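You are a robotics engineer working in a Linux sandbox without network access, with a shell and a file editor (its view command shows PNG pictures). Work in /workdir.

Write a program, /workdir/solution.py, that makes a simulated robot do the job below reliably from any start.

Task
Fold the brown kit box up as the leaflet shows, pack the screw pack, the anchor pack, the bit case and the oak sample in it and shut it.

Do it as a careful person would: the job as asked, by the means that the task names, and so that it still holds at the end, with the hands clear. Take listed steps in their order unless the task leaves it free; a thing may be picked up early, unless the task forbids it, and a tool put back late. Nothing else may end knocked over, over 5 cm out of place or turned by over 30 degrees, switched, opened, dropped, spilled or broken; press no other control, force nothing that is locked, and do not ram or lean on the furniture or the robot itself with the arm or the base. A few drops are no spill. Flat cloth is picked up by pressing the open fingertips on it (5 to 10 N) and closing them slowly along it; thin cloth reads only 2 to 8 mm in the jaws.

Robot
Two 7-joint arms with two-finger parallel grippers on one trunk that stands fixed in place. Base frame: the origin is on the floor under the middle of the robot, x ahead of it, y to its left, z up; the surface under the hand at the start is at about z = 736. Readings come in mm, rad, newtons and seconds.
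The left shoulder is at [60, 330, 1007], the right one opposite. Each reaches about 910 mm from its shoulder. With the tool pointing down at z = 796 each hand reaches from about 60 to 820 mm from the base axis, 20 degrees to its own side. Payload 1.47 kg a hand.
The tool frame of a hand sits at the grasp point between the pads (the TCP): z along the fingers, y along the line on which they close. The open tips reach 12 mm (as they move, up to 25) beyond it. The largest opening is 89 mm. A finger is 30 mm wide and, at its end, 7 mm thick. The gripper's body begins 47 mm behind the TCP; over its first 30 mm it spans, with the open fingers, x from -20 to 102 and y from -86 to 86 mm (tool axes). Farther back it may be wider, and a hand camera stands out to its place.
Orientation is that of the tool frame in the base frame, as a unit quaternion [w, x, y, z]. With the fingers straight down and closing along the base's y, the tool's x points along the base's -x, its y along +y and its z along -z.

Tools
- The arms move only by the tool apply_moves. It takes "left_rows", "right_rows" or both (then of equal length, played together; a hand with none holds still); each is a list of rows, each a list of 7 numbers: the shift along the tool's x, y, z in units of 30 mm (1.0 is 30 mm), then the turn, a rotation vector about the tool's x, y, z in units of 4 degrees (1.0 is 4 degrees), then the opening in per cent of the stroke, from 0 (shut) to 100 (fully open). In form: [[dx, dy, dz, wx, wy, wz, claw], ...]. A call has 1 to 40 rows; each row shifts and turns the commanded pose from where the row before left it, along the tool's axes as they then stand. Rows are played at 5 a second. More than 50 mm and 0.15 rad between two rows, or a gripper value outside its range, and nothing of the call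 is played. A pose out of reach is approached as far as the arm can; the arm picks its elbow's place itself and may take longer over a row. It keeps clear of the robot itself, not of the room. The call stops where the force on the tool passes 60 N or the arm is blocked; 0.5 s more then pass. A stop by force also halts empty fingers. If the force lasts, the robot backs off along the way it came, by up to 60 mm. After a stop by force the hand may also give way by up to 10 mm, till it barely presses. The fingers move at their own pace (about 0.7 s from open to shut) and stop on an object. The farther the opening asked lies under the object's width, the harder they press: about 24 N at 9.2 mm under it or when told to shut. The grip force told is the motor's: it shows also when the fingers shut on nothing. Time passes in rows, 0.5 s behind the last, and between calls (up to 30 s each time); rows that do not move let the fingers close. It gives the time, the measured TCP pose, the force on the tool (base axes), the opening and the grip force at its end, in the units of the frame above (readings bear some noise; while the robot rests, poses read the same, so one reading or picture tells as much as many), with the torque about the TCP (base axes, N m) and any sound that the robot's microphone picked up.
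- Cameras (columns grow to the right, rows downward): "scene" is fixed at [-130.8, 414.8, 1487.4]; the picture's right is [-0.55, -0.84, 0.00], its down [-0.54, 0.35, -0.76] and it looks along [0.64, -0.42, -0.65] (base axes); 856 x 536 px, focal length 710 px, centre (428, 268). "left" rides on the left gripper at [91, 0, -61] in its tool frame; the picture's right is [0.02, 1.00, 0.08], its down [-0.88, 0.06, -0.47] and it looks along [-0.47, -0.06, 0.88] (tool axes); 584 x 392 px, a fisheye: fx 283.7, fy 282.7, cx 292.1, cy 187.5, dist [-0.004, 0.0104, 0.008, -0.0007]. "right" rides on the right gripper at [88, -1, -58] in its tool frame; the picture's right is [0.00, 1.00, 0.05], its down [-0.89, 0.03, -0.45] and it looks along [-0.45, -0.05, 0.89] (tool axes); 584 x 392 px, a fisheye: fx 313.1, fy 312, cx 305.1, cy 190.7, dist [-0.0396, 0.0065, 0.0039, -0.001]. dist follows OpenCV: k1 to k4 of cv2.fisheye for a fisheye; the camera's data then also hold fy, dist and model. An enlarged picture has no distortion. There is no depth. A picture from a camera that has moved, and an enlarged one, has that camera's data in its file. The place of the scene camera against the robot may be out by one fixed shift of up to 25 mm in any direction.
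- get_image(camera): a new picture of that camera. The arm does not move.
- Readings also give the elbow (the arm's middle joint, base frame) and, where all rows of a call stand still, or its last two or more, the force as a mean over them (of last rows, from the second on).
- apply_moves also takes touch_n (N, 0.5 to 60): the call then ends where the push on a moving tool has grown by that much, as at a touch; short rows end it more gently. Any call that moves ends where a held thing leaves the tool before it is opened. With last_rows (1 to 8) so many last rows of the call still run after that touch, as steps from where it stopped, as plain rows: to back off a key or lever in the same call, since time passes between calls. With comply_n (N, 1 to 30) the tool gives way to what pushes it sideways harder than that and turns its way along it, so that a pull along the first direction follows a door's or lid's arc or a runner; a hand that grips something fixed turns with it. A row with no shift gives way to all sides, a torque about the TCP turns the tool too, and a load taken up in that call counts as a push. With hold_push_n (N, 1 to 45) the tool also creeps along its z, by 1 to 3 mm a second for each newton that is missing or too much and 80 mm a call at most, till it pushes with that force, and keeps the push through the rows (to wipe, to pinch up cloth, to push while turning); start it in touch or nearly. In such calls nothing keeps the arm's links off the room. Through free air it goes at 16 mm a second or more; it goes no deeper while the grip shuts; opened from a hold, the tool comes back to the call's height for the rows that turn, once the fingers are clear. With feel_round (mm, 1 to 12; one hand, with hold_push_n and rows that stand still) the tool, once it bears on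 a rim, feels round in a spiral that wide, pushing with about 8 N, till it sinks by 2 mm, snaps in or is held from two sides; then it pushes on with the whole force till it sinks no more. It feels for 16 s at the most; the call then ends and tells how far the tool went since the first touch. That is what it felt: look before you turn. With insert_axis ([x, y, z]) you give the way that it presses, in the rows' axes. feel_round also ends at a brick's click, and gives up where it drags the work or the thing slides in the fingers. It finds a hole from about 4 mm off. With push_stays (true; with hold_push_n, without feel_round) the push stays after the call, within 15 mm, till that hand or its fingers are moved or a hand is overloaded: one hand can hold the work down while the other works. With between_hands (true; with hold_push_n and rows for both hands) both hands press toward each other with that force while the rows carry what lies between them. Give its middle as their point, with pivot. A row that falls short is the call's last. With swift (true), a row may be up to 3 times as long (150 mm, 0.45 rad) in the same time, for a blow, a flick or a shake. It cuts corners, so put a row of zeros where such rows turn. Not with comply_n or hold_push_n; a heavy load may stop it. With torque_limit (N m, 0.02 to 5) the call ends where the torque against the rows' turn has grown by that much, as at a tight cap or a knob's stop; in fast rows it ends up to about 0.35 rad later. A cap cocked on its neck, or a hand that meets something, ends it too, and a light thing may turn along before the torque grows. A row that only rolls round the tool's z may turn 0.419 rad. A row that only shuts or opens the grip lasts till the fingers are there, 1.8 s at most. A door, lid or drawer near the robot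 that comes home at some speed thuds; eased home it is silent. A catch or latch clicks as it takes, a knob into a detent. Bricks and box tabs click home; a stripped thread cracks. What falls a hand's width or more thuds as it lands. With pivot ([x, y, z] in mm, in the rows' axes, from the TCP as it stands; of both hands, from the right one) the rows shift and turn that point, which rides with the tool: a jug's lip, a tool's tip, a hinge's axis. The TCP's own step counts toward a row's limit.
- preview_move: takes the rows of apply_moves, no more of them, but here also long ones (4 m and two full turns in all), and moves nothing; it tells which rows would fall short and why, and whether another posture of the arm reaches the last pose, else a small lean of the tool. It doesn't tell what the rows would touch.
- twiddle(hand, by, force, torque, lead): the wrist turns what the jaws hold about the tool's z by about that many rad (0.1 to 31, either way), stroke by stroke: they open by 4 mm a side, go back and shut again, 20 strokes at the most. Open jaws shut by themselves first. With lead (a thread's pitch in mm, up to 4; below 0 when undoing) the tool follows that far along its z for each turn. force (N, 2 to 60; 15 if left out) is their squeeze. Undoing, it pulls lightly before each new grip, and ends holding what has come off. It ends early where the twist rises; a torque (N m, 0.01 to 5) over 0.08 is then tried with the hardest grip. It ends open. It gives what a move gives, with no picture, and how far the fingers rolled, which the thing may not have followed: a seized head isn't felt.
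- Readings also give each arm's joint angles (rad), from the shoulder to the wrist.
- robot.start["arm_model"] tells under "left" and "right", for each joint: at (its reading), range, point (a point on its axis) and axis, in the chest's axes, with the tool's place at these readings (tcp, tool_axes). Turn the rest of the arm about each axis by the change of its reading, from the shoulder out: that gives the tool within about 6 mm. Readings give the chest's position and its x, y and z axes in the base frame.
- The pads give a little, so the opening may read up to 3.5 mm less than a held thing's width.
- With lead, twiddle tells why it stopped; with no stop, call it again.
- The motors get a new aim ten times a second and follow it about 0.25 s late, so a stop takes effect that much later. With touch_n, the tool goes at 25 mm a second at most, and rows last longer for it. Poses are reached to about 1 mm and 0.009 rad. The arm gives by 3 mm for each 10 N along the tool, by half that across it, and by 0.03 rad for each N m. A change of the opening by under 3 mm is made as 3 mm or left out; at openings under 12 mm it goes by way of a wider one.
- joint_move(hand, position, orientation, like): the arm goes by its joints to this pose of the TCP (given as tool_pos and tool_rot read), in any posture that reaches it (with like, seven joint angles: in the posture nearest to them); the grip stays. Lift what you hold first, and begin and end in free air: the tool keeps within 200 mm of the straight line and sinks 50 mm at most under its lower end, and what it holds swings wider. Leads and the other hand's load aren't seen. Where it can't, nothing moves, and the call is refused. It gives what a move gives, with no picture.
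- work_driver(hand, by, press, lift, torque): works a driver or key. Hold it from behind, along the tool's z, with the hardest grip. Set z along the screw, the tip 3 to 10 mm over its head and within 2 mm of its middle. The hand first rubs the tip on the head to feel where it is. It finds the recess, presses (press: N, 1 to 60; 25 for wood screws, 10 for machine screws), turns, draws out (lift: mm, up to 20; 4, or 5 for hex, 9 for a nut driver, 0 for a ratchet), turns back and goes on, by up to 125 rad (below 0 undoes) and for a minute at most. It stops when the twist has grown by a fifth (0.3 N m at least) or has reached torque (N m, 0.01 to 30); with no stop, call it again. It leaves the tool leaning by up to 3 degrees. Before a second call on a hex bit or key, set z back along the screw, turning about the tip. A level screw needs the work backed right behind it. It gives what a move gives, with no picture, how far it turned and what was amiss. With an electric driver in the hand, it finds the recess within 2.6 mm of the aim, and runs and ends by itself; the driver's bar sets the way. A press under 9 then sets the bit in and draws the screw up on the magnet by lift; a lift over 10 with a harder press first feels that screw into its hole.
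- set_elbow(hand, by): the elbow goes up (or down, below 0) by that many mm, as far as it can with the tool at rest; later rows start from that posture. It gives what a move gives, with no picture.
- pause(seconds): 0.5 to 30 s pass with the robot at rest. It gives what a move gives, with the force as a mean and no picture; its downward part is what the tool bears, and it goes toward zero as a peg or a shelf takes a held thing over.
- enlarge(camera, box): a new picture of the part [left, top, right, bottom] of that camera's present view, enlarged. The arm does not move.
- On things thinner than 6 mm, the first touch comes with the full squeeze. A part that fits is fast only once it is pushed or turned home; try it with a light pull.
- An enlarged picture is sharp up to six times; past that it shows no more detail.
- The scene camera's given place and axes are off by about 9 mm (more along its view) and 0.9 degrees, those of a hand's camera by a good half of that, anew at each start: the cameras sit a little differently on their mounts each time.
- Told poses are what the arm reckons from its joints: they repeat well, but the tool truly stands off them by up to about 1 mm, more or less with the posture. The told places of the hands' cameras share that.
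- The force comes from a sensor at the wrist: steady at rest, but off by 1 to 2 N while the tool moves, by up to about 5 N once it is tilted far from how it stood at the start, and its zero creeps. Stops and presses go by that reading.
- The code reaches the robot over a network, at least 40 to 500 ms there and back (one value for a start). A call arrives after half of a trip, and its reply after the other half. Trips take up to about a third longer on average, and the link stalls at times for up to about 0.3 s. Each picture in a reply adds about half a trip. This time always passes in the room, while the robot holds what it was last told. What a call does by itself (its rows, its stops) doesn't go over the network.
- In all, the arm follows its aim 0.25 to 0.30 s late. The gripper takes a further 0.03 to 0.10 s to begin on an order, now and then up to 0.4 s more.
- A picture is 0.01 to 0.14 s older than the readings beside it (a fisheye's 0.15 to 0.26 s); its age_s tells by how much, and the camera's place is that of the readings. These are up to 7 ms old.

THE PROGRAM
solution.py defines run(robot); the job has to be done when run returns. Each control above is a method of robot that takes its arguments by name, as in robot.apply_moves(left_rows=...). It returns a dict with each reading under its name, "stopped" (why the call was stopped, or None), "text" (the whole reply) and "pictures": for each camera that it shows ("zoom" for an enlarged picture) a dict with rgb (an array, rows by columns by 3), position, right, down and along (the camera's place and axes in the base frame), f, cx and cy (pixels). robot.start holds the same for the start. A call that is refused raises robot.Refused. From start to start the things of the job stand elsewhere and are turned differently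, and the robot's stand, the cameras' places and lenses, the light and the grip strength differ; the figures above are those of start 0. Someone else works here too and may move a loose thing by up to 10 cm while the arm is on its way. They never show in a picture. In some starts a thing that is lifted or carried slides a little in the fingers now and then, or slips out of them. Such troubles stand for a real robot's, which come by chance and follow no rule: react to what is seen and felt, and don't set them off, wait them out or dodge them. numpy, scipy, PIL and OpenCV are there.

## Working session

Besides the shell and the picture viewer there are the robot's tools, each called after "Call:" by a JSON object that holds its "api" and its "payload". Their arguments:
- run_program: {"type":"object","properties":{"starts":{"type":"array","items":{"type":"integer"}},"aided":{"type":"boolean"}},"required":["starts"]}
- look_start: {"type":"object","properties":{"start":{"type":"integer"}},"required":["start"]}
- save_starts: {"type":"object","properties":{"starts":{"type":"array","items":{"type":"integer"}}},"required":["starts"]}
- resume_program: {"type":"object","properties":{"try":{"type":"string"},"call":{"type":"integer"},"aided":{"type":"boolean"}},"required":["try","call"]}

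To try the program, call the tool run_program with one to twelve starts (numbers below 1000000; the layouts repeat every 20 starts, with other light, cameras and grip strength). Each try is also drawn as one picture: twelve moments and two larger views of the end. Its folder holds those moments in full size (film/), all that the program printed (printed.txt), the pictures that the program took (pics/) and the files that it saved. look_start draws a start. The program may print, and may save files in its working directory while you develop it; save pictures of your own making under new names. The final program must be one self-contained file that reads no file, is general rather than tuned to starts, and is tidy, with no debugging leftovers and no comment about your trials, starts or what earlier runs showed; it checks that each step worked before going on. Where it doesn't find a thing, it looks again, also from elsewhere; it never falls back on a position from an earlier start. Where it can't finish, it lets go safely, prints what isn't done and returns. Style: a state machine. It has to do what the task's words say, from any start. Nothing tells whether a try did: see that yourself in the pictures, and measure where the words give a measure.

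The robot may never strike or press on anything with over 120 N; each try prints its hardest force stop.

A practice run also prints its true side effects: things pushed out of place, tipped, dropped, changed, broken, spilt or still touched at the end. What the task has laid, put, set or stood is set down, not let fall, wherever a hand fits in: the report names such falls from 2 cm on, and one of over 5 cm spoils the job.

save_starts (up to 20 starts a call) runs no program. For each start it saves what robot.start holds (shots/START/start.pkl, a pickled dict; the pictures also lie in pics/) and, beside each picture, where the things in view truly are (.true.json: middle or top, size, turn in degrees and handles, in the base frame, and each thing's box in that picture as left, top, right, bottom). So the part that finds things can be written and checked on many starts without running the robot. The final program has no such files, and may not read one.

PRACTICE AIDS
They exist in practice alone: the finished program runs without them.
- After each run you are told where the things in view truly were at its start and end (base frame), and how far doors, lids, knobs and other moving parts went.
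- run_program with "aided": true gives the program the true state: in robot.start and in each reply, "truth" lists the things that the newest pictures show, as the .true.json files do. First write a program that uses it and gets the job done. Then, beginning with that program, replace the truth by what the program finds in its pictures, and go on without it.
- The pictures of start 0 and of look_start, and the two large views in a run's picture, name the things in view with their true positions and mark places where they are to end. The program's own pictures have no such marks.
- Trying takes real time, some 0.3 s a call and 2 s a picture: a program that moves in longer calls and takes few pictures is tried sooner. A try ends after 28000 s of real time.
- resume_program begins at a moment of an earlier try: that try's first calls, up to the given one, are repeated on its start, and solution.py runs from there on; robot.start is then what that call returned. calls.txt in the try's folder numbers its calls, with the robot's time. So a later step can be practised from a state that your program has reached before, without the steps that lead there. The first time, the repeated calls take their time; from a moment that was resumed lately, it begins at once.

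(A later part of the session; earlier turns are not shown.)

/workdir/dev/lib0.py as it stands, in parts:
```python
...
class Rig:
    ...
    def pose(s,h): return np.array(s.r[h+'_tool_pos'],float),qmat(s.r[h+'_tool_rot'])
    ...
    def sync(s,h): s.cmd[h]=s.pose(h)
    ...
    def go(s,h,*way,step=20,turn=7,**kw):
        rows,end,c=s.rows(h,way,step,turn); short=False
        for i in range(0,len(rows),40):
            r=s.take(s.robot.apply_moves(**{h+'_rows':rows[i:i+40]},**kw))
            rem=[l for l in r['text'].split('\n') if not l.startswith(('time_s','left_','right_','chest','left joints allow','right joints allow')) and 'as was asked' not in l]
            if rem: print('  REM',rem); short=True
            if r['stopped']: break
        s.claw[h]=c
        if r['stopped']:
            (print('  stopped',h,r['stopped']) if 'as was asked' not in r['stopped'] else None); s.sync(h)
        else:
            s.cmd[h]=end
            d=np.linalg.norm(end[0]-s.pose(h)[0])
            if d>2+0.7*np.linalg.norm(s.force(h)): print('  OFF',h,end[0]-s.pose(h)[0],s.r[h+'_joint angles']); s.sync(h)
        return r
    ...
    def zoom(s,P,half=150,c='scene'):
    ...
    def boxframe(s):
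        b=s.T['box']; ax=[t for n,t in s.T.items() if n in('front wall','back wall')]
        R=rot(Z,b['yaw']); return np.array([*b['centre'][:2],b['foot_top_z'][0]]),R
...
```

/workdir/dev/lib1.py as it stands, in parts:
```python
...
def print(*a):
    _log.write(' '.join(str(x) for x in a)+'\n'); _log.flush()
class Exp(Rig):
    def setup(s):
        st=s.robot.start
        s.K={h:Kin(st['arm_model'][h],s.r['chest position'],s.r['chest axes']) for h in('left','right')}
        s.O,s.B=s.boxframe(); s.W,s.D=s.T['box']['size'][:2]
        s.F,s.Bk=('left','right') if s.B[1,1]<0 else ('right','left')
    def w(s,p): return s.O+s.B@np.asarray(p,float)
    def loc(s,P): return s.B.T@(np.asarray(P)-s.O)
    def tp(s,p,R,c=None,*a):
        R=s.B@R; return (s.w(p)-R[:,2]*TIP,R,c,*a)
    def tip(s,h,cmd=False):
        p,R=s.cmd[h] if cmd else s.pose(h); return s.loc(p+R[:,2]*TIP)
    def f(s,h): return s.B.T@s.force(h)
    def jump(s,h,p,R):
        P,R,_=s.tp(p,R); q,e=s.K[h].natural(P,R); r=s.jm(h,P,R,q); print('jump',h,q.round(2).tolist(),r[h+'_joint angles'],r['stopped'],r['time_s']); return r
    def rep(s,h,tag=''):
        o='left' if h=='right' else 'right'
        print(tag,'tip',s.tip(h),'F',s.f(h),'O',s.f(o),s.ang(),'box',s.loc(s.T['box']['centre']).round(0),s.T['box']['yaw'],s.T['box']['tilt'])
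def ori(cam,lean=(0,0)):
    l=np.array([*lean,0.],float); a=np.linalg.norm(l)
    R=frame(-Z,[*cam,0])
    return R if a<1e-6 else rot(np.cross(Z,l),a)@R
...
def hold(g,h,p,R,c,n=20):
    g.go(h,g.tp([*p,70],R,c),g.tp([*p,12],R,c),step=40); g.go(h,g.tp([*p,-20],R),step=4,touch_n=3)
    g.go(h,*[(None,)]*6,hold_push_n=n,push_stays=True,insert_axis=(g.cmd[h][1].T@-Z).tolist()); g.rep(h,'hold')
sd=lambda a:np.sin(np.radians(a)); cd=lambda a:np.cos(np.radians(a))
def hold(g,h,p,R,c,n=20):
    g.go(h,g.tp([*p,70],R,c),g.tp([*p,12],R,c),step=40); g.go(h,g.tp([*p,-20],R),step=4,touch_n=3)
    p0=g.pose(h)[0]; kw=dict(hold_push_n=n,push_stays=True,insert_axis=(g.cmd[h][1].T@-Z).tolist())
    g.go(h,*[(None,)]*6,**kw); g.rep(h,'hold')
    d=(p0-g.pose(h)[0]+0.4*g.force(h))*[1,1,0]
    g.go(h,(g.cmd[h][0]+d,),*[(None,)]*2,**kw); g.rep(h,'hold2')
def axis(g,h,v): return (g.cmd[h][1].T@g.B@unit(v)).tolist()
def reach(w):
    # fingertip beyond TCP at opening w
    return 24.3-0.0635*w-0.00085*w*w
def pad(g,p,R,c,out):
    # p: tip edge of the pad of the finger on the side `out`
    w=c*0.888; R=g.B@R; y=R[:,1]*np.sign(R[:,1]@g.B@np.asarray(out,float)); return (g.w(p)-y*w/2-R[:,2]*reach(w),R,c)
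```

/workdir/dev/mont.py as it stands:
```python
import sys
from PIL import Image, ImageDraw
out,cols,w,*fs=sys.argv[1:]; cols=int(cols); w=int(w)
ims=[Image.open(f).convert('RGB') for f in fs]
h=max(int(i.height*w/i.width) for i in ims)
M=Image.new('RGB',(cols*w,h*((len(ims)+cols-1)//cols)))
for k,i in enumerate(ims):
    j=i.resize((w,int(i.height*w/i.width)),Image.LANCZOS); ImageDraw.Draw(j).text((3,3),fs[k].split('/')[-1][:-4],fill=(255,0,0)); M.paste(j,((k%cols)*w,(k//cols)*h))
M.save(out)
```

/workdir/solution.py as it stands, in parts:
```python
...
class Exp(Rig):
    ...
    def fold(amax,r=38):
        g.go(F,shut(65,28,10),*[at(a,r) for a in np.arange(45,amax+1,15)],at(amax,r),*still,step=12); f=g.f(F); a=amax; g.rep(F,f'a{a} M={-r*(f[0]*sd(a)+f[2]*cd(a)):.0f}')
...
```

```bash
cd /workdir
cat > dev/fold.py <<'E'
still=lambda n:[(None,)]*n
def side(g,h,s,y,H,cam=(0,1)):
    W=g.W
    def cor(x,z,L): return pad(g,[s*(W/2+x),y,z],ori(cam,(s*L,0)),100,[s,0,0])
    def at(a,r): return cor(r*cd(a)+1.5*sd(a),1.5+r*sd(a)-1.5*cd(a),12)
    g.go(h,cor(H+6,70,6),cor(H+6,10,6),step=40); g.go(h,cor(H+6,-1,6),step=2,touch_n=3); g.rep(h,'table')
    kw=dict(hold_push_n=8,insert_axis=axis(g,h,[-s,0,0]))
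    g.go(h,(g.cmd[h][0]+Z*0.5,),*still(6),**kw); g.rep(h,'load')
    e=g.cmd[h][0]
    g.go(h,*[(e+s*g.B[:,0]*(H*cd(a)-H)+Z*H*sd(a),) for a in (5,12,20,29,38,47)],step=10,**kw); g.rep(h,f'arc')
    g.go(h,(g.cmd[h][0]+s*g.B[:,0]*28,)); g.sync(h); g.rep(h,'off')
    g.go(h,cor(H+8,5,12),cor(H-4,5,12),*[at(a,r) for a,r in ((15,H-8),(25,H-10))],*[at(a,H-11) for a in range(40,131,15)],at(140,H-11),*still(20),step=12); g.rep(h,'over')
    g.go(h,at(110,H-10),at(80,H-10),cor(35,H-5,12),cor(35,75,12)); g.rep(h,'free')
def ear(g,h,s,e,H,amax=135,cam=(0,1),lean=10):
    W,D=g.W,g.D; R=ori(cam,(0,e*lean))
    def at(a,r=36,z=22):
        c=np.array([s*(W/2+2),e*(D/2-3)]); u=np.array([-s*sd(a),e*cd(a)]); n=np.array([s*cd(a),e*sd(a)])
        p=c+r*u+n*(1.5+7*abs(n[0])+15*abs(n[1]))
        return g.tp([*p,z],R,0)
    g.go(h,at(-40,40,75),at(-40,40),step=40); 
    for aa in ((-20,0,20,40),(60,75,90),(105,120),(amax,)):
        g.go(h,*[at(a) for a in aa],*still(2),step=15); g.rep(h,f'ear{aa[-1]}')
    g.go(h,*still(15),at(110),at(85),at(60),at(60,36,80)); g.rep(h,'free')
E
cat > dev/e3.py <<'E'
def run(robot):
    g=Exp(robot); g.setup(); F,B=g.F,g.Bk; W,D=g.W,g.D
    H=49.5
    RF=ori((0,-1),(0,-25))
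    g.jump(F,[0,-40,120],RF)
    g.jump(B,[-W/2,60,150],ori((0,1)))
    hold(g,F,[0,-40],RF,80)
    side(g,B,-1,35,H); g.zoom(g.w([0,0,0]),150)
    g.go(B,g.tp([-W/2,120,100],ori((0,1))),g.tp([W/2,120,100],ori((0,1))),step=40)
    side(g,B,1,35,H); g.zoom(g.w([0,0,0]),150)
    ear(g,B,1,1,H)
    ear(g,B,-1,1,H,150); g.zoom(g.w([0,0,0]),150)
E
dev/mk dev/lib0.py dev/kin.py dev/lib1.py dev/fold.py dev/e3.py
```

```text
(no output)
```

Call:
{"api": "run_program", "payload": {"starts": [148], "aided": true}}

```text
start 148: the program ran to its end; ended at 88 s after 36 calls; force stops 0; side effects: kit box is still touched; picture: runs/015_start148/film.png
truly, at the start (base frame, mm): brown kit box middle [464.0, 28.0, 741.0], turned 180.0 degrees; screw pack middle [437.0, 307.0, 749.0], turned 26.0 degrees; brown kit box inside top [464.0, 26.0, 743.0], turned 180.0 degrees; anchor pack middle [544.0, -363.0, 750.0], turned -73.0 degrees; bit case middle [624.0, -342.0, 749.0], turned 81.0 degrees; oak sample middle [663.0, 338.0, 749.0], turned -96.0 degrees; brown kit box left lid wing middle [585.0, -173.0, 741.0], turned to 0.0 degrees (shut 90.0, open 0.0); leaflet middle [829.0, -150.0, 873.0], turned -97.0 degrees; brown kit box left back ear middle [595.0, -73.0, 741.0], turned to 0.0 degrees (shut 90.0, open 0.0); brown kit box lid flap middle [463.0, -261.0, 741.0], turned to 0.0 degrees (shut 90.0, open 0.0); brown kit box lid middle [463.0, -170.0, 741.0], turned to 0.0 degrees (shut 90.0, open 0.0); brown kit box inner wall middle [464.0, 184.0, 741.0], turned to -0.0 degrees (shut 90.0, open 0.0); brown kit box wall top middle [464.0, 157.0, 741.0], turned to -0.0 degrees (shut 90.0, open 0.0); brown kit box front wall middle [464.0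, 129.0, 741.0], turned to -0.0 degrees (shut 90.0, open 0.0); brown kit box right front ear middle [332.0, 132.0, 741.0], turned to -0.0 degrees (shut 90.0, open 0.0); brown kit box back wall middle [463.0, -74.0, 741.0], turned to -0.0 degrees (shut 90.0, open 0.0)
truly, at the end (base frame, mm): brown kit box middle [469.0, 28.0, 741.0], turned 180.0 degrees; screw pack middle [437.0, 307.0, 749.0], turned 26.0 degrees; brown kit box inside top [469.0, 26.0, 743.0], turned 180.0 degrees; anchor pack middle [544.0, -363.0, 750.0], turned -73.0 degrees; bit case middle [624.0, -342.0, 749.0], turned 81.0 degrees; oak sample middle [663.0, 338.0, 749.0], turned -96.0 degrees; brown kit box front wall middle [470.0, 129.0, 742.0], turned to 0.1 degrees (shut 90.0, open 0.0); brown kit box left back ear middle [557.0, -51.0, 773.0], turned to 79.3 degrees (shut 90.0, open 0.0); brown kit box wall top middle [470.0, 157.0, 742.0], turned to -0.0 degrees (shut 90.0, open 0.0); brown kit box inner wall middle [470.0, 185.0, 742.0], turned to -0.0 degrees (shut 90.0, open 0.0); brown kit box left side middle [584.0, 27.0, 765.0], turned to 72.4 degrees (shut 90.0, open 0.0); brown kit box left front ear middle [584.0, 131.0, 765.0], turned to 0.0 degrees (shut 90.0, open 0.0); brown kit box back wall middle [468.0, -73.0, 742.0], turned to 0.0 degrees (shut 90.0, open 0.0); brown kit box right side middle [337.0, 29.0, 742.0], turned to 0.1 degrees (shut 90.0, open 0.0); brown kit box left lid wing middle [589.0, -173.0, 742.0], turned to 0.0 degrees (shut 90.0, open 0.0); brown kit box right front ear middle [338.0, 133.0, 742.0], turned to 0.0 degrees (shut 90.0, open 0.0)
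truly, parts that move: brown kit box left lid wing turns from 90 (shut) to 0 (open) degrees: 0 at the start, 0 to 0 on the way, 0 at the end; brown kit box left back ear turns from 90 (shut) to 0 (open) degrees: 0 at the start, 0 to 140.2 on the way, 79.3 at the end; brown kit box lid flap turns from 90 (shut) to 0 (open) degrees: 0 at the start, 0 to 0 on the way, 0 at the end; brown kit box lid turns from 90 (shut) to 0 (open) degrees: 0 at the start, 0 to 0 on the way, -0 at the end; brown kit box inner wall turns from 90 (shut) to 0 (open) degrees: -0 at the start, -0 to -0 on the way, -0 at the end; brown kit box wall top turns from 90 (shut) to 0 (open) degrees: -0 at the start, -0 to -0 on the way, -0 at the end; brown kit box front wall turns from 90 (shut) to 0 (open) degrees: -0 at the start, -0 to 0.1 on the way, 0.1 at the end; brown kit box right front ear turns from 90 (shut) to 0 (open) degrees: -0 at the start, -0 to -0 on the way, 0 at the end
```

```bash
cd /workdir; R=$(dev/last); cat $R/log.txt; python3 dev/mont.py dev/v.png 2 750 $(ls $R/pics/*.png | grep -v /000_ | tail -2)
```

```text
jump left [0.37, 0.04, 0.06, 2.32, 0.64, 0.69, 1.52] [0.621, 0.045, -0.19, 2.32, 0.656, 0.693, 1.511] None 5.5
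jump right [0.53, 0.45, -0.0, 1.59, 0.0, 1.1, 2.1] [0.525, 0.454, 0.003, 1.59, -0.003, 1.1, 2.1] None 11.6
hold tip [ -1.8 -38.6   2.4] F [ 3.8 -2.  20.5] O [-0.   0.1 -0.2]  box [-1.  1.  1.] 180.0 0
hold2 tip [ -0.8 -38.7   2.9] F [ 0.7  2.  18.1] O [-0.   0.1 -0.1]  box [-1.  1.  1.] 180.0 0
table tip [-118.1   34.6   -7.5] F [0.1 0.4 2.9] O [ 1.8  0.8 20. ]  box [-1.  1.  1.] 180.0 0
  OFF right [ 7.4  1.1 -0.9] [0.531, 0.785, 0.014, 1.508, 0.049, 0.929, 2.086]
load tip [-109.9   36.1   -7.3] F [-6.6  0.5 -0.1] O [ 2.9  0.3 20.5]  box [-0.  1.  1.] 179.0 0
arc tip [-92.9  34.6  28.5] F [-0.1 -0.   0. ] O [ 3.6  0.2 20.9] ls=6 box [1. 2. 1.] 179.0 0
off tip [-121.7   34.4   28.1] F [ 0.  -0.2  0. ] O [ 3.4  0.3 21. ] ls=6 box [1. 1. 1.] 179.0 0
over tip [-34.1  34.7  26.9] F [-1.4  0.1  3.4] O [ 3.1  0.4 19.6] ls=131 box [2. 2. 1.] 179.0 0
free tip [-96.   35.1  72. ] F [-0.1  0.1 -0.1] O [ 2.8  0.5 19.7] ls=75 box [2. 2. 1.] 179.0 0
table tip [116.8  34.7  -7.9] F [0.2 0.1 0.1] O [ 2.8  0.4 19.8] ls=75 box [2. 2. 1.] 179.0 0
  OFF right [-10.2  -0.1   0.2] [0.693, 0.283, 0.138, 2.416, -0.29, 0.398, 2.66]
load tip [107.1  35.   -8.4] F [4.9 2.  1. ] O [-0.8 -0.7 18.5] ls=75 box [-4. -0.  1.] 180.0 0
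  OFF right [-8.3  0.3 -1.4] [0.649, 0.213, 0.155, 2.367, -0.222, 0.503, 2.564]
arc tip [82.9 35.2 29.2] F [0.1 0.1 0.1] O [-0.7 -0.6 20.5] ls=75 box [-5. -0.  1.] 180.0 0
off tip [111.   35.3  28.8] F [-0.   0.3 -0.1] O [-1.1 -0.5 19.8] ls=75 box [-5. -0.  1.] 180.0 0
over tip [32.2 34.3 24.6] F [0.1 0.3 0.1] O [-0.9 -0.7 20.2] ls=75 box [-5. -0.  1.] 180.0 0
free tip [96.1 34.4 72.2] F [0.1 0.4 0. ] O [-0.9 -0.6 20. ] ls=75 box [-5. -0.  1.] 180.0 0
ear40 tip [ 97.8 111.2  21.3] F [0.5 0.1 0.3] O [-0.6 -0.7 20.2] ls=75 box [-5. -0.  1.] 180.0 0
ear90 tip [73.1 89.5 21.8] F [0.6 0.  0.3] O [-0.6 -0.8 20.5] ls=75 box [-5. -0.  1.] 180.0 0
ear120 tip [69.  70.9 22.2] F [-0.   0.2  0.4] O [-0.6 -0.6 20.2] ls=75 box [-5. -0.  1.] 180.0 0
ear135 tip [71.5 59.3 22.2] F [0.4 0.3 0.3] O [-0.5 -0.6 20.4] ls=75 box [-5. -0.  1.] 180.0 0
free tip [ 86.6 106.9  80.2] F [ 0.3 -0.2  0.1] O [-0.8 -0.7 20.4] ls=75 box [-5. -0.  1.] 180.0 0
ear40 tip [-98.6 110.9  21.7] F [-0.4  1.4  0.5] O [-0.5 -0.8 20.4] lbe=42 ls=92 box [-5. -0.  1.] 180.0 0
ear90 tip [-73.   88.6  22.7] F [0.1 0.8 0.6] O [-0.5 -0.7 20.4] lbe=91 ls=84 box [-5. -0.  1.] 180.0 0
ear120 tip [-68.3  69.8  22.7] F [0.6 0.5 0.6] O [-0.4 -0.9 20.3] lbe=115 ls=79 box [-5. -0.  1.] 180.0 0
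ear150 tip [-77.4  48.5  22.1] F [0.7 0.5 0.2] O [-0.4 -0.7 20.3] lbe=140 ls=73 box [-5. -0.  1.] 180.0 0
free tip [-86.8 106.2  80.2] F [0.4 0.1 0.1] O [-0.3 -0.7 20.5] lbe=79 ls=72 box [-5. -0.  1.] 180.0 0
```

View /workdir/dev/v.png

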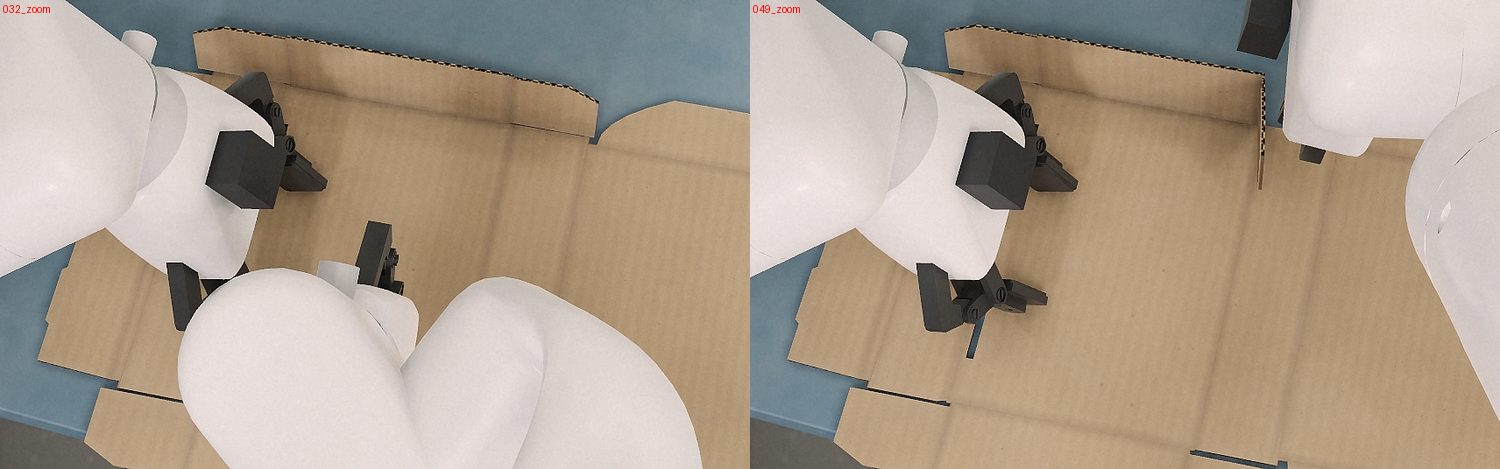

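```bash
cd /workdir && sed -i "s/'O',s.f(o),/'O',s.tip(o)[:2],s.f(o),/" dev/lib1.py && cat > dev/e3.py <<'E'
def run(robot):
    g=Exp(robot); g.setup(); F,B=g.F,g.Bk; W,D=g.W,g.D
    H=49.5
    RF=ori((0,-1),(0,-25))
    hold(g,F,[0,-40],RF,80,35)
    h=B; y=35; cam=(0,1)
    for s in (-1,1):
        def cor(x,z,L): return pad(g,[s*(W/2+x),y,z],ori(cam,(s*L,0)),100,[s,0,0])
        g.go(h,cor(H+9,70,6),cor(H+9,10,6),step=40); g.go(h,cor(H+9,0,6),step=2,touch_n=3); g.rep(h,'table')
        kw=dict(hold_push_n=4,insert_axis=axis(g,h,[-s,0,0]))
        g.go(h,(g.cmd[h][0]+Z*0.7,),*still(10),**kw); g.rep(h,'load')
        for i in range(3):
            g.go(h,(g.cmd[h][0]+g.B[:,1]*3,),*still(2),**kw); g.rep(h,'slide')
        g.go(h,(g.cmd[h][0]+s*g.B[:,0]*5,)); g.sync(h)
        kw['hold_push_n']=11
        g.go(h,*still(10),**kw); g.rep(h,'load')
        a0=0
        for a in (3,6,10,15,20,25,30,36,42):
            g.go(h,(g.cmd[h][0]+s*g.B[:,0]*H*(cd(a)-cd(a0))+Z*H*(sd(a)-sd(a0)),),*still(2),**kw); g.rep(h,f'arc{a}'); a0=a
        g.go(h,(g.cmd[h][0]+s*g.B[:,0]*28,)); g.sync(h); g.rep(h,'off')
        g.go(B,g.tp([s*W/2,120,100],ori((0,1))),g.tp([W/2,120,100],ori((0,1))),step=40)
E
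sed -i "s/if d>2+0.7\*np.linalg.norm(s.force(h)): print/if 'hold_push_n' in kw: s.sync(h)\n            elif d>2+0.7*np.linalg.norm(s.force(h)): print/" dev/lib0.py
dev/mk dev/lib0.py dev/kin.py dev/lib1.py dev/fold.py dev/e3.py
```

```text
(no output)
```

Call:
{"api": "resume_program", "payload": {"try": "015_start148", "call": 2, "aided": true}}

```text
start 148: the program ran to its end; ended at 78 s after 42 calls; force stops 0; side effects: kit box is still touched; picture: runs/016_start148/film.png
truly, at the start (base frame, mm): brown kit box middle [464.0, 28.0, 741.0], turned 180.0 degrees; screw pack middle [437.0, 307.0, 749.0], turned 26.0 degrees; brown kit box inside top [464.0, 26.0, 743.0], turned 180.0 degrees; anchor pack middle [544.0, -363.0, 750.0], turned -73.0 degrees; bit case middle [624.0, -342.0, 749.0], turned 81.0 degrees; oak sample middle [663.0, 338.0, 749.0], turned -96.0 degrees; brown kit box left lid wing middle [585.0, -173.0, 741.0], turned to 0.0 degrees (shut 90.0, open 0.0); leaflet middle [829.0, -150.0, 873.0], turned -97.0 degrees; brown kit box left back ear middle [595.0, -73.0, 741.0], turned to 0.0 degrees (shut 90.0, open 0.0); brown kit box lid flap middle [463.0, -261.0, 741.0], turned to 0.0 degrees (shut 90.0, open 0.0); brown kit box lid middle [463.0, -170.0, 741.0], turned to 0.0 degrees (shut 90.0, open 0.0); brown kit box inner wall middle [464.0, 184.0, 741.0], turned to -0.0 degrees (shut 90.0, open 0.0); brown kit box wall top middle [464.0, 157.0, 741.0], turned to -0.0 degrees (shut 90.0, open 0.0); brown kit box front wall middle [464.0, 129.0, 741.0], turned to -0.0 degrees (shut 90.0, open 0.0); brown kit box right front ear middle [332.0, 132.0, 741.0], turned to -0.0 degrees (shut 90.0,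 open 0.0); brown kit box back wall middle [463.0, -74.0, 741.0], turned to -0.0 degrees (shut 90.0, open 0.0)
truly, at the end (base frame, mm): brown kit box middle [468.0, 27.0, 741.0], turned -180.0 degrees; screw pack middle [437.0, 307.0, 749.0], turned 26.0 degrees; brown kit box inside top [468.0, 25.0, 743.0], turned -180.0 degrees; anchor pack middle [544.0, -363.0, 750.0], turned -73.0 degrees; bit case middle [624.0, -342.0, 749.0], turned 81.0 degrees; oak sample middle [663.0, 338.0, 749.0], turned -96.0 degrees; brown kit box front wall middle [468.0, 128.0, 742.0], turned to 0.0 degrees (shut 90.0, open 0.0); brown kit box wall top middle [467.0, 156.0, 742.0], turned to -0.0 degrees (shut 90.0, open 0.0); brown kit box inner wall middle [467.0, 183.0, 742.0], turned to -0.0 degrees (shut 90.0, open 0.0); brown kit box right back ear middle [337.0, -74.0, 742.0], turned to 0.1 degrees (shut 90.0, open 0.0); brown kit box right side middle [336.0, 26.0, 741.0], turned to 0.0 degrees (shut 90.0, open 0.0); brown kit box right front ear middle [336.0, 130.0, 742.0], turned to 0.0 degrees (shut 90.0, open 0.0); brown kit box left side middle [600.0, 27.0, 742.0], turned to 0.0 degrees (shut 90.0, open 0.0); brown kit box left front ear middle [599.0, 131.0, 742.0], turned to 0.0 degrees (shut 90.0, open 0.0); brown kit box right lid wing middle [347.0, -174.0, 742.0], turned to 0.0 degrees (shut 90.0, open 0.0); brown kit box back wall middle [468.0, -74.0, 742.0], turned to 0.0 degrees (shut 90.0, open 0.0)
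truly, parts that move: brown kit box left lid wing turns from 90 (shut) to 0 (open) degrees: 0 at the start, 0 to 0 on the way, 0 at the end; brown kit box left back ear turns from 90 (shut) to 0 (open) degrees: 0 at the start, 0 to 0 on the way, 0 at the end; brown kit box lid flap turns from 90 (shut) to 0 (open) degrees: 0 at the start, 0 to 0 on the way, 0 at the end; brown kit box lid turns from 90 (shut) to 0 (open) degrees: 0 at the start, 0 to 0 on the way, -0 at the end; brown kit box inner wall turns from 90 (shut) to 0 (open) degrees: -0 at the start, -0 to -0 on the way, -0 at the end; brown kit box wall top turns from 90 (shut) to 0 (open) degrees: -0 at the start, -0 to -0 on the way, -0 at the end; brown kit box front wall turns from 90 (shut) to 0 (open) degrees: -0 at the start, -0 to -0 on the way, 0 at the end; brown kit box right front ear turns from 90 (shut) to 0 (open) degrees: -0 at the start, -0 to -0 on the way, 0 at the end
```

```bash
cd /workdir; R=$(dev/last); cat $R/log.txt
```

```text
hold tip [ -2.2 -38.    1.1] F [ 7.5 -2.6 35.5] O [-106.8   60.3] [0.1 0.  0. ]  box [-2.  2.  1.] 180.0 0
hold2 tip [ -0.6 -38.2   1.9] F [ 1.7  2.8 32.1] O [-106.9   60.5] [0.2 0.  0. ]  box [-2.  2.  1.] 180.0 0
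table tip [-120.9   35.    -6.3] F [-0.   0.1  0.1] O [ -0.7 -38.1] [ 3.5  2.7 34.4]  box [-2.  2.  1.] 180.0 0
load tip [-108.8   34.6   -4.4] F [-2.   0.1  2.8] O [ -0.7 -38.2] [ 3.4  2.7 34.5]  box [-2.  2.  1.] 180.0 0
slide tip [-106.3   36.4   -4.5] F [-1.6 -0.6  2.8] O [ -0.7 -38.2] [ 3.2  2.7 34.3]  box [-2.  2.  1.] 180.0 0
slide tip [-103.4   39.6   -4.3] F [-1.4 -1.1  2.6] O [ -0.7 -38.2] [ 3.3  2.5 34.3]  box [-2.  2.  1.] 180.0 0
slide tip [-101.1   42.8   -4.4] F [-1.2 -1.2  2.7] O [ -0.7 -38.2] [ 3.1  2.6 34.1]  box [-2.  2.  1.] 180.0 0
load tip [-79.7  44.3  -4.5] F [-2.   0.4  3.3] O [ -0.7 -38.2] [ 3.4  2.4 34.4]  box [-2.  2.  1.] 180.0 0
arc3 tip [-69.2  43.6  -4. ] F [-0.1  0.1  0.1] O [ -0.7 -38.2] [ 3.2  2.5 34.4]  box [-2.  2.  1.] 180.0 0
arc6 tip [-56.   43.1  -1.2] F [ 0.   0.  -0.1] O [ -0.8 -38.2] [ 3.3  2.6 34.4]  box [-2.  2.  1.] 180.0 0
arc10 tip [-42.1  43.7   2.3] F [0.2 0.2 0.1] O [ -0.8 -38.2] [ 3.3  2.6 34.3]  box [-2.  2.  1.] 180.0 0
arc15 tip [-26.8  43.8   6.4] F [ 0.  -0.1  0.2] O [ -0.9 -38.2] [ 3.   2.5 34.2]  box [-2.  2.  1.] 180.0 0
arc20 tip [-11.8  43.5  10.5] F [-0.2  0.1  0.1] O [ -0.9 -38.3] [ 3.3  2.5 34.4]  box [-2.  2.  1.] 180.0 0
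arc25 tip [ 3.3 43.6 15.2] F [0.1 0.1 0. ] O [ -0.9 -38.3] [ 3.   2.6 34. ]  box [-2.  2.  1.] 180.0 0
arc30 tip [19.5 44.  18.7] F [0. 0. 0.] O [ -0.9 -38.3] [ 3.   2.5 34.1]  box [-2.  2.  1.] 180.0 0
arc36 tip [35.9 43.8 22.3] F [-0.2  0.1  0.1] O [ -0.9 -38.4] [ 3.   2.4 34.1]  box [-2.  2.  1.] 180.0 0
arc42 tip [52.3 43.6 27.1] F [-0.1 -0.   0.1] O [ -0.9 -38.4] [ 3.2  2.5 34.2]  box [-2.  2.  1.] 180.0 0
off tip [24.9 43.4 26.2] F [ 0.  -0.1  0.1] O [ -0.9 -38.4] [ 3.1  2.5 34.1]  box [-2.  2.  1.] 180.0 0
table tip [119.3  35.3  -7.1] F [-0.1  0.1  0. ] O [ -0.9 -38.4] [ 3.3  2.3 34.2]  box [-2.  2.  1.] 180.0 0
load tip [108.   35.3  -6.9] F [4.4 1.4 1.4] O [ -0.9 -38.4] [ 3.   2.3 34. ]  box [-2.  2.  1.] 180.0 0
slide tip [107.4  35.9  -6.5] F [ 3.3 -2.6 -0.1] O [ -1.2 -38.3] [ 2.6  2.5 33.8]  box [-3.  2.  1.] 180.0 0
slide tip [105.   39.4  -4.6] F [ 2.6 -1.1  3.6] O [ -1.6 -38.3] [ 2.3  2.5 33.8]  box [-3.  2.  1.] -180.0 0
slide tip [103.4  41.7  -4.5] F [ 1.8 -2.4  4.1] O [ -1.6 -38.3] [ 2.3  2.6 33.6]  box [-3.  2.  1.] -180.0 0
load tip [90.8 43.6 -5.2] F [5.  0.3 7.1] O [ -1.9 -38.5] [ 1.7  2.4 33.2]  box [-4.  1.  1.] -180.0 0
arc3 tip [81.5 44.  -3.9] F [0.2 0.3 0.4] O [ -1.9 -38.5] [ 2.2  2.4 33.4]  box [-4.  1.  1.] -180.0 0
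arc6 tip [67.7 44.2 -1.7] F [ 0.2 -0.1  0. ] O [ -1.9 -38.5] [ 2.2  2.3 33.5]  box [-4.  1.  1.] -180.0 0
arc10 tip [53.2 44.3  1.8] F [0.1 0.3 0. ] O [ -1.9 -38.5] [ 2.   2.3 33.4]  box [-4.  1.  1.] -180.0 0
arc15 tip [38.5 44.6  6.2] F [0.3 0.2 0. ] O [ -1.9 -38.5] [ 2.3  2.3 33.7]  box [-4.  1.  1.] -180.0 0
arc20 tip [23.8 44.2 10.3] F [-0.   0.1 -0.1] O [ -1.9 -38.5] [ 2.4  2.3 33.8]  box [-4.  1.  1.] -180.0 0
arc25 tip [ 8.7 44.1 14.4] F [0.3 0.3 0.2] O [ -1.9 -38.5] [ 2.1  2.2 33.4]  box [-4.  1.  1.] -180.0 0
arc30 tip [-7.8 44.4 18.3] F [0.1 0.2 0.2] O [ -1.9 -38.5] [ 2.6  2.1 34.1]  box [-4.  1.  1.] -180.0 0
arc36 tip [-24.1  44.6  22.4] F [0.1 0.3 0. ] O [ -1.9 -38.5] [ 1.9  2.4 33.1]  box [-4.  1.  1.] -180.0 0
arc42 tip [-40.4  44.9  26.4] F [0.2 0.3 0. ] O [ -1.9 -38.5] [ 2.1  2.2 33.6]  box [-4.  1.  1.] -180.0 0
off tip [-11.8  44.4  26. ] F [0.1 0.1 0.2] O [ -1.9 -38.5] [ 2.1  2.4 33.5]  box [-4.  1.  1.] -180.0 0
```

```bash
cd /workdir && cat > dev/e3.py <<'E'
def run(robot):
    g=Exp(robot); g.setup(); F,B=g.F,g.Bk; W,D=g.W,g.D
    H=49.5
    h=B; y=35; cam=(0,1); s=-1
    def cor(x,z,L): return pad(g,[s*(W/2+x),y,z],ori(cam,(s*L,0)),100,[s,0,0])
    def ptip():
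        p,R=g.pose(h); yy=R[:,1]*np.sign(R[:,1]@g.B[:,0]*s); return g.loc(p+yy*44.4+R[:,2]*reach(88.8))
    g.go(h,cor(H+5,70,4),cor(H+5,6,4),step=40)
    for dx in (4,2,1,0.5,0,-0.5,-1,-1.5,-2,-3,-4,-6):
        g.go(h,(g.cmd[h][0]+Z*7,),cor(H+dx,6,4),(None,),cor(H+dx,-1,4),*still(2),step=3); print('prof',dx,ptip(),g.f(h))
    g.go(h,(g.cmd[h][0]+Z*30,None,0))
    for l in ((0,0),(0,15),(0,30),(0,-15),(0,-30),(0,-45),(0,0),(-15,0),(15,0),(30,0),(45,0)):
        R=ori(cam,l); P=[-20,200]
        g.go(h,(g.cmd[h][0]+Z*12,),g.tp([*P,22],R,0),step=40); g.go(h,g.tp([*P,0],R,0),step=4,touch_n=3); print(l,g.tip(h),g.f(h))
    for c in (20,40,60,80,100):
        R=ori(cam)
        g.go(h,(g.cmd[h][0]+Z*12,),g.tp([*P,12],R,c),step=40); g.go(h,g.tp([*P,-20],R,c),step=4,touch_n=3); print(c,g.r[h+'_gripper_width'],g.tip(h),g.f(h))
E
dev/mk dev/lib0.py dev/kin.py dev/lib1.py dev/fold.py dev/e3.py
```

```text
(no output)
```

Call:
{"api": "resume_program", "payload": {"try": "016_start148", "call": 6, "aided": true}}

```text
start 148: the program ran to its end; ended at 113 s after 46 calls; force stops 0; side effects: kit box is still touched; picture: runs/017_start148/film.png
truly, at the start (base frame, mm): brown kit box middle [464.0, 28.0, 741.0], turned 180.0 degrees; screw pack middle [437.0, 307.0, 749.0], turned 26.0 degrees; brown kit box inside top [464.0, 26.0, 743.0], turned 180.0 degrees; anchor pack middle [544.0, -363.0, 750.0], turned -73.0 degrees; bit case middle [624.0, -342.0, 749.0], turned 81.0 degrees; oak sample middle [663.0, 338.0, 749.0], turned -96.0 degrees; brown kit box left lid wing middle [585.0, -173.0, 741.0], turned to 0.0 degrees (shut 90.0, open 0.0); leaflet middle [829.0, -150.0, 873.0], turned -97.0 degrees; brown kit box left back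 ear middle [595.0, -73.0, 741.0], turned to 0.0 degrees (shut 90.0, open 0.0); brown kit box lid flap middle [463.0, -261.0, 741.0], turned to 0.0 degrees (shut 90.0, open 0.0); brown kit box lid middle [463.0, -170.0, 741.0], turned to 0.0 degrees (shut 90.0, open 0.0); brown kit box inner wall middle [464.0, 184.0, 741.0], turned to -0.0 degrees (shut 90.0, open 0.0); brown kit box wall top middle [464.0, 157.0, 741.0], turned to -0.0 degrees (shut 90.0, open 0.0); brown kit box front wall middle [464.0, 129.0, 741.0], turned to -0.0 degrees (shut 90.0, open 0.0); brown kit box right front ear middle [332.0, 132.0, 741.0], turned to -0.0 degrees (shut 90.0, open 0.0); brown kit box back wall middle [463.0, -74.0, 741.0], turned to -0.0 degrees (shut 90.0, open 0.0)
truly, at the end (base frame, mm): brown kit box middle [455.0, 30.0, 741.0], turned 175.0 degrees; screw pack middle [437.0, 307.0, 749.0], turned 26.0 degrees; brown kit box inside top [455.0, 28.0, 743.0], turned 175.0 degrees; anchor pack middle [544.0, -363.0, 750.0], turned -73.0 degrees; bit case middle [624.0, -342.0, 749.0], turned 81.0 degrees; oak sample middle [663.0, 338.0, 749.0], turned -96.0 degrees; brown kit box lid middle [438.0, -167.0, 741.0], turned to 0.0 degrees (shut 90.0, open 0.0); brown kit box front wall middle [464.0, 131.0, 742.0], turned to 0.1 degrees (shut 90.0, open 0.0); brown kit box left lid wing middle [559.0, -180.0, 742.0], turned to 0.0 degrees (shut 90.0, open 0.0); brown kit box wall top middle [466.0, 158.0, 742.0], turned to -0.0 degrees (shut 90.0, open 0.0); brown kit box lid flap middle [430.0, -258.0, 742.0], turned to 0.0 degrees (shut 90.0, open 0.0); brown kit box inner wall middle [468.0, 186.0, 742.0], turned to -0.0 degrees (shut 90.0, open 0.0); brown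 kit box back wall middle [446.0, -71.0, 741.0], turned to -0.0 degrees (shut 90.0, open 0.0); brown kit box left back ear middle [575.0, -82.0, 753.0], turned to 0.0 degrees (shut 90.0, open 0.0); brown kit box left side middle [584.0, 19.0, 753.0], turned to 26.8 degrees (shut 90.0, open 0.0); brown kit box left front ear middle [593.0, 122.0, 753.0], turned to -0.0 degrees (shut 90.0, open 0.0)
truly, parts that move: brown kit box left lid wing turns from 90 (shut) to 0 (open) degrees: 0 at the start, 0 to 0 on the way, 0 at the end; brown kit box left back ear turns from 90 (shut) to 0 (open) degrees: 0 at the start, 0 to 0 on the way, 0 at the end; brown kit box lid flap turns from 90 (shut) to 0 (open) degrees: 0 at the start, 0 to 0 on the way, 0 at the end; brown kit box lid turns from 90 (shut) to 0 (open) degrees: 0 at the start, 0 to 0 on the way, 0 at the end; brown kit box inner wall turns from 90 (shut) to 0 (open) degrees: -0 at the start, -0 to -0 on the way, -0 at the end; brown kit box wall top turns from 90 (shut) to 0 (open) degrees: -0 at the start, -0 to -0 on the way, -0 at the end; brown kit box front wall turns from 90 (shut) to 0 (open) degrees: -0 at the start, -0 to 0.1 on the way, 0.1 at the end; brown kit box right front ear turns from 90 (shut) to 0 (open) degrees: -0 at the start, -0 to -0 on the way, 0 at the end
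```

```bash
cd /workdir; R=$(dev/last); cat $R/log.txt
```

```text
prof 4 [-160.8   34.7    0.7] [-0.8  0.1  2.7]
prof 2 [-159.    34.5    0.7] [-0.2  0.2  2.7]
prof 1 [-158.2   34.8    0.7] [-0.1  0.4  2.9]
prof 0.5 [-157.8   34.7    0.9] [-0.   0.3  2.7]
prof 0 [-156.7   35.3    0.6] [0.2 0.7 2.6]
prof -0.5 [-156.7   35.     0.6] [0.2 0.5 3. ]
prof -1 [-156.2   35.1    0.8] [-0.6  0.5  2.7]
prof -1.5 [-155.7   35.1    0.5] [-2.7 -0.   2.2]
prof -2 [-155.7   35.2    0.6] [-3.1  1.   2. ]
prof -3 [-155.5   35.3    0.5] [-5.5 -0.1  0.7]
prof -4 [-155.4   35.5    0.5] [-5.2  0.1  1. ]
prof -6 [-155.    36.2    1.4] [-7.   0.4  0.6]
  OFF right [-16.3   8.2 -13.2] [0.543, 0.7, -0.021, 1.543, 0.045, 0.925, 2.107]
  REM ['stopped in row 4 (right hand): the held thing left the tool; the commanded pose is now the measured one']
  stopped right stopped in row 4 (right hand): the held thing left the tool; the commanded pose is now the measured one
(0, 0) [-23.  195.    3.1] [-0.   1.6  2.5]
(0, 15) [-19.3 198.4   7. ] [ 0.6 -0.1  0.3]
(0, 30) [-19.6 200.1  10.6] [0.8 0.  0.5]
(0, -15) [-20.  200.5   7. ] [-0.3  0.8  0.6]
(0, -30) [-20.4 199.3  10.3] [-1.1  0.2  0. ]
(0, -45) [-20.4 200.4  13.1] [-1.8  0.5 -0.1]
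(0, 0) [-20.5 199.6   3.3] [0.3 0.2 0.5]
(-15, 0) [-19.2 200.    4.1] [0.1 0.2 0.7]
(15, 0) [-21.4 200.1   4.2] [0.2 0.2 0.4]
(30, 0) [-20.1 200.7   5.6] [0.4 0.3 0.2]
(45, 0) [-20.  199.9   7.1] [ 0.2  0.8 -0.2]
20 18.0 [-20.2 199.2   4.2] [0.1 0.2 0.3]
40 36.0 [-19.8 200.5   3.5] [0.1 0.3 0.6]
60 52.8 [-20.3 200.4   1.2] [-0.1  0.2  0.3]
80 71.3 [-19.6 199.4  -2.9] [0.3 0.2 0.6]
100 88.7 [-19.9 200.2  -8.8] [0.3 0.  0.3]
```

```bash
cd /workdir
sed -i 's/return 24.3-0.0635\*w-0.00085\*w\*w/return 25.3-0.00266*(w-19)**2/' dev/lib1.py
python3 - <<'E'
s=open('dev/fold.py').read()
a=s.index("    g.go(h,cor(H+6,70,6)"); b=s.index("    g.go(h,(g.cmd[h][0]+s*g.B[:,0]*28,))")
s=s[:a]+"""    g.go(h,cor(H+6,70,5),cor(H+6,8,5),step=40); g.go(h,cor(H+6,-3,5),step=2,touch_n=3); g.rep(h,'table')
    kw=dict(hold_push_n=11,insert_axis=axis(g,h,[-s,0,0]))
    g.go(h,(g.cmd[h][0]-Z*0.3,),*still(9),**kw); g.rep(h,'load')
    e=g.cmd[h][0]
    g.go(h,*[(e+s*g.B[:,0]*(H*cd(a)-H)+Z*H*sd(a),) for a in (4,9,15,21,28,35,42)],step=10,**kw); g.rep(h,f'arc')
"""+s[b:]
open('dev/fold.py','w').write(s)
E
cat > dev/e3.py <<'E'
def run(robot):
    g=Exp(robot); g.setup(); F,B=g.F,g.Bk; W,D=g.W,g.D
    H=49.5
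    RF=ori((0,-1),(0,-25)); RB=ori((0,1),(0,25))
    hold(g,F,[0,-40],RF,80,30); g.O,g.B=g.boxframe()
    side(g,B,-1,35,H)
    g.go(B,g.tp([-W/2,120,100],ori((0,1))),g.tp([W/2,120,100],ori((0,1))),step=40)
    g.O,g.B=g.boxframe()
    side(g,B,1,35,H); g.zoom(g.w([0,0,0]),150)
    g.O,g.B=g.boxframe()
    ear(g,B,1,1,H,160)
    ear(g,B,-1,1,H,160); g.zoom(g.w([0,0,0]),150)
    g.sync(F); g.go(F,(g.cmd[F][0]+Z*90,)); g.sync(F)
    hold(g,B,[0,25],RB,50,25); g.O,g.B=g.boxframe()
    ear(g,F,1,-1,H,160,(0,-1))
    ear(g,F,-1,-1,H,160,(0,-1)); g.zoom(g.w([0,0,0]),150)
E
dev/mk dev/lib0.py dev/kin.py dev/lib1.py dev/fold.py dev/e3.py
```

```text
(no output)
```

Call:
{"api": "resume_program", "payload": {"try": "015_start148", "call": 2, "aided": true}}

```text
start 148: the program ran to its end; ended at 125 s after 52 calls; force stops 0; side effects: kit box is still touched; picture: runs/018_start148/film.png
truly, at the start (base frame, mm): brown kit box middle [464.0, 28.0, 741.0], turned 180.0 degrees; screw pack middle [437.0, 307.0, 749.0], turned 26.0 degrees; brown kit box inside top [464.0, 26.0, 743.0], turned 180.0 degrees; anchor pack middle [544.0, -363.0, 750.0], turned -73.0 degrees; bit case middle [624.0, -342.0, 749.0], turned 81.0 degrees; oak sample middle [663.0, 338.0, 749.0], turned -96.0 degrees; brown kit box left lid wing middle [585.0, -173.0, 741.0], turned to 0.0 degrees (shut 90.0, open 0.0); leaflet middle [829.0, -150.0, 873.0], turned -97.0 degrees; brown kit box left back ear middle [595.0, -73.0, 741.0], turned to 0.0 degrees (shut 90.0, open 0.0); brown kit box lid flap middle [463.0, -261.0, 741.0], turned to 0.0 degrees (shut 90.0, open 0.0); brown kit box lid middle [463.0, -170.0, 741.0], turned to 0.0 degrees (shut 90.0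, open 0.0); brown kit box inner wall middle [464.0, 184.0, 741.0], turned to -0.0 degrees (shut 90.0, open 0.0); brown kit box wall top middle [464.0, 157.0, 741.0], turned to -0.0 degrees (shut 90.0, open 0.0); brown kit box front wall middle [464.0, 129.0, 741.0], turned to -0.0 degrees (shut 90.0, open 0.0); brown kit box right front ear middle [332.0, 132.0, 741.0], turned to -0.0 degrees (shut 90.0, open 0.0); brown kit box back wall middle [463.0, -74.0, 741.0], turned to -0.0 degrees (shut 90.0, open 0.0)
truly, at the end (base frame, mm): brown kit box middle [468.0, 32.0, 741.0], turned -180.0 degrees; screw pack middle [437.0, 307.0, 749.0], turned 26.0 degrees; brown kit box inside top [468.0, 30.0, 743.0], turned -180.0 degrees; anchor pack middle [544.0, -363.0, 750.0], turned -73.0 degrees; bit case middle [624.0, -342.0, 749.0], turned 81.0 degrees; oak sample middle [663.0, 338.0, 749.0], turned -96.0 degrees; brown kit box back wall middle [469.0, -70.0, 742.0], turned to 0.0 degrees (shut 90.0, open 0.0); brown kit box left front ear middle [555.0, 107.0, 775.0], turned to 86.5 degrees (shut 90.0, open 0.0); brown kit box left back ear middle [560.0, -43.0, 774.0], turned to 86.5 degrees (shut 90.0, open 0.0); brown kit box left side middle [585.0, 32.0, 764.0], turned to 68.4 degrees (shut 90.0, open 0.0); brown kit box front wall middle [467.0, 133.0, 742.0], turned to 0.0 degrees (shut 90.0, open 0.0); brown kit box wall top middle [467.0, 161.0, 742.0], turned to -0.0 degrees (shut 90.0, open 0.0); brown kit box right side middle [337.0, 30.0, 748.0], turned to 16.4 degrees (shut 90.0, open 0.0); brown kit box inner wall middle [467.0, 188.0, 742.0], turned to -0.0 degrees (shut 90.0, open 0.0); brown kit box right back ear middle [338.0, -70.0, 748.0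], turned to 0.0 degrees (shut 90.0, open 0.0); brown kit box lid middle [470.0, -166.0, 742.0], turned to -0.0 degrees (shut 90.0, open 0.0)
truly, parts that move: brown kit box left lid wing turns from 90 (shut) to 0 (open) degrees: 0 at the start, 0 to 0 on the way, 0 at the end; brown kit box left back ear turns from 90 (shut) to 0 (open) degrees: 0 at the start, 0 to 152.1 on the way, 86.5 at the end; brown kit box lid flap turns from 90 (shut) to 0 (open) degrees: 0 at the start, 0 to 0 on the way, 0 at the end; brown kit box lid turns from 90 (shut) to 0 (open) degrees: 0 at the start, 0 to 0 on the way, -0 at the end; brown kit box inner wall turns from 90 (shut) to 0 (open) degrees: -0 at the start, -0 to -0 on the way, -0 at the end; brown kit box wall top turns from 90 (shut) to 0 (open) degrees: -0 at the start, -0 to -0 on the way, -0 at the end; brown kit box front wall turns from 90 (shut) to 0 (open) degrees: -0 at the start, -0 to -0 on the way, 0 at the end; brown kit box right front ear turns from 90 (shut) to 0 (open) degrees: -0 at the start, -0 to -0 on the way, 0 at the end
```

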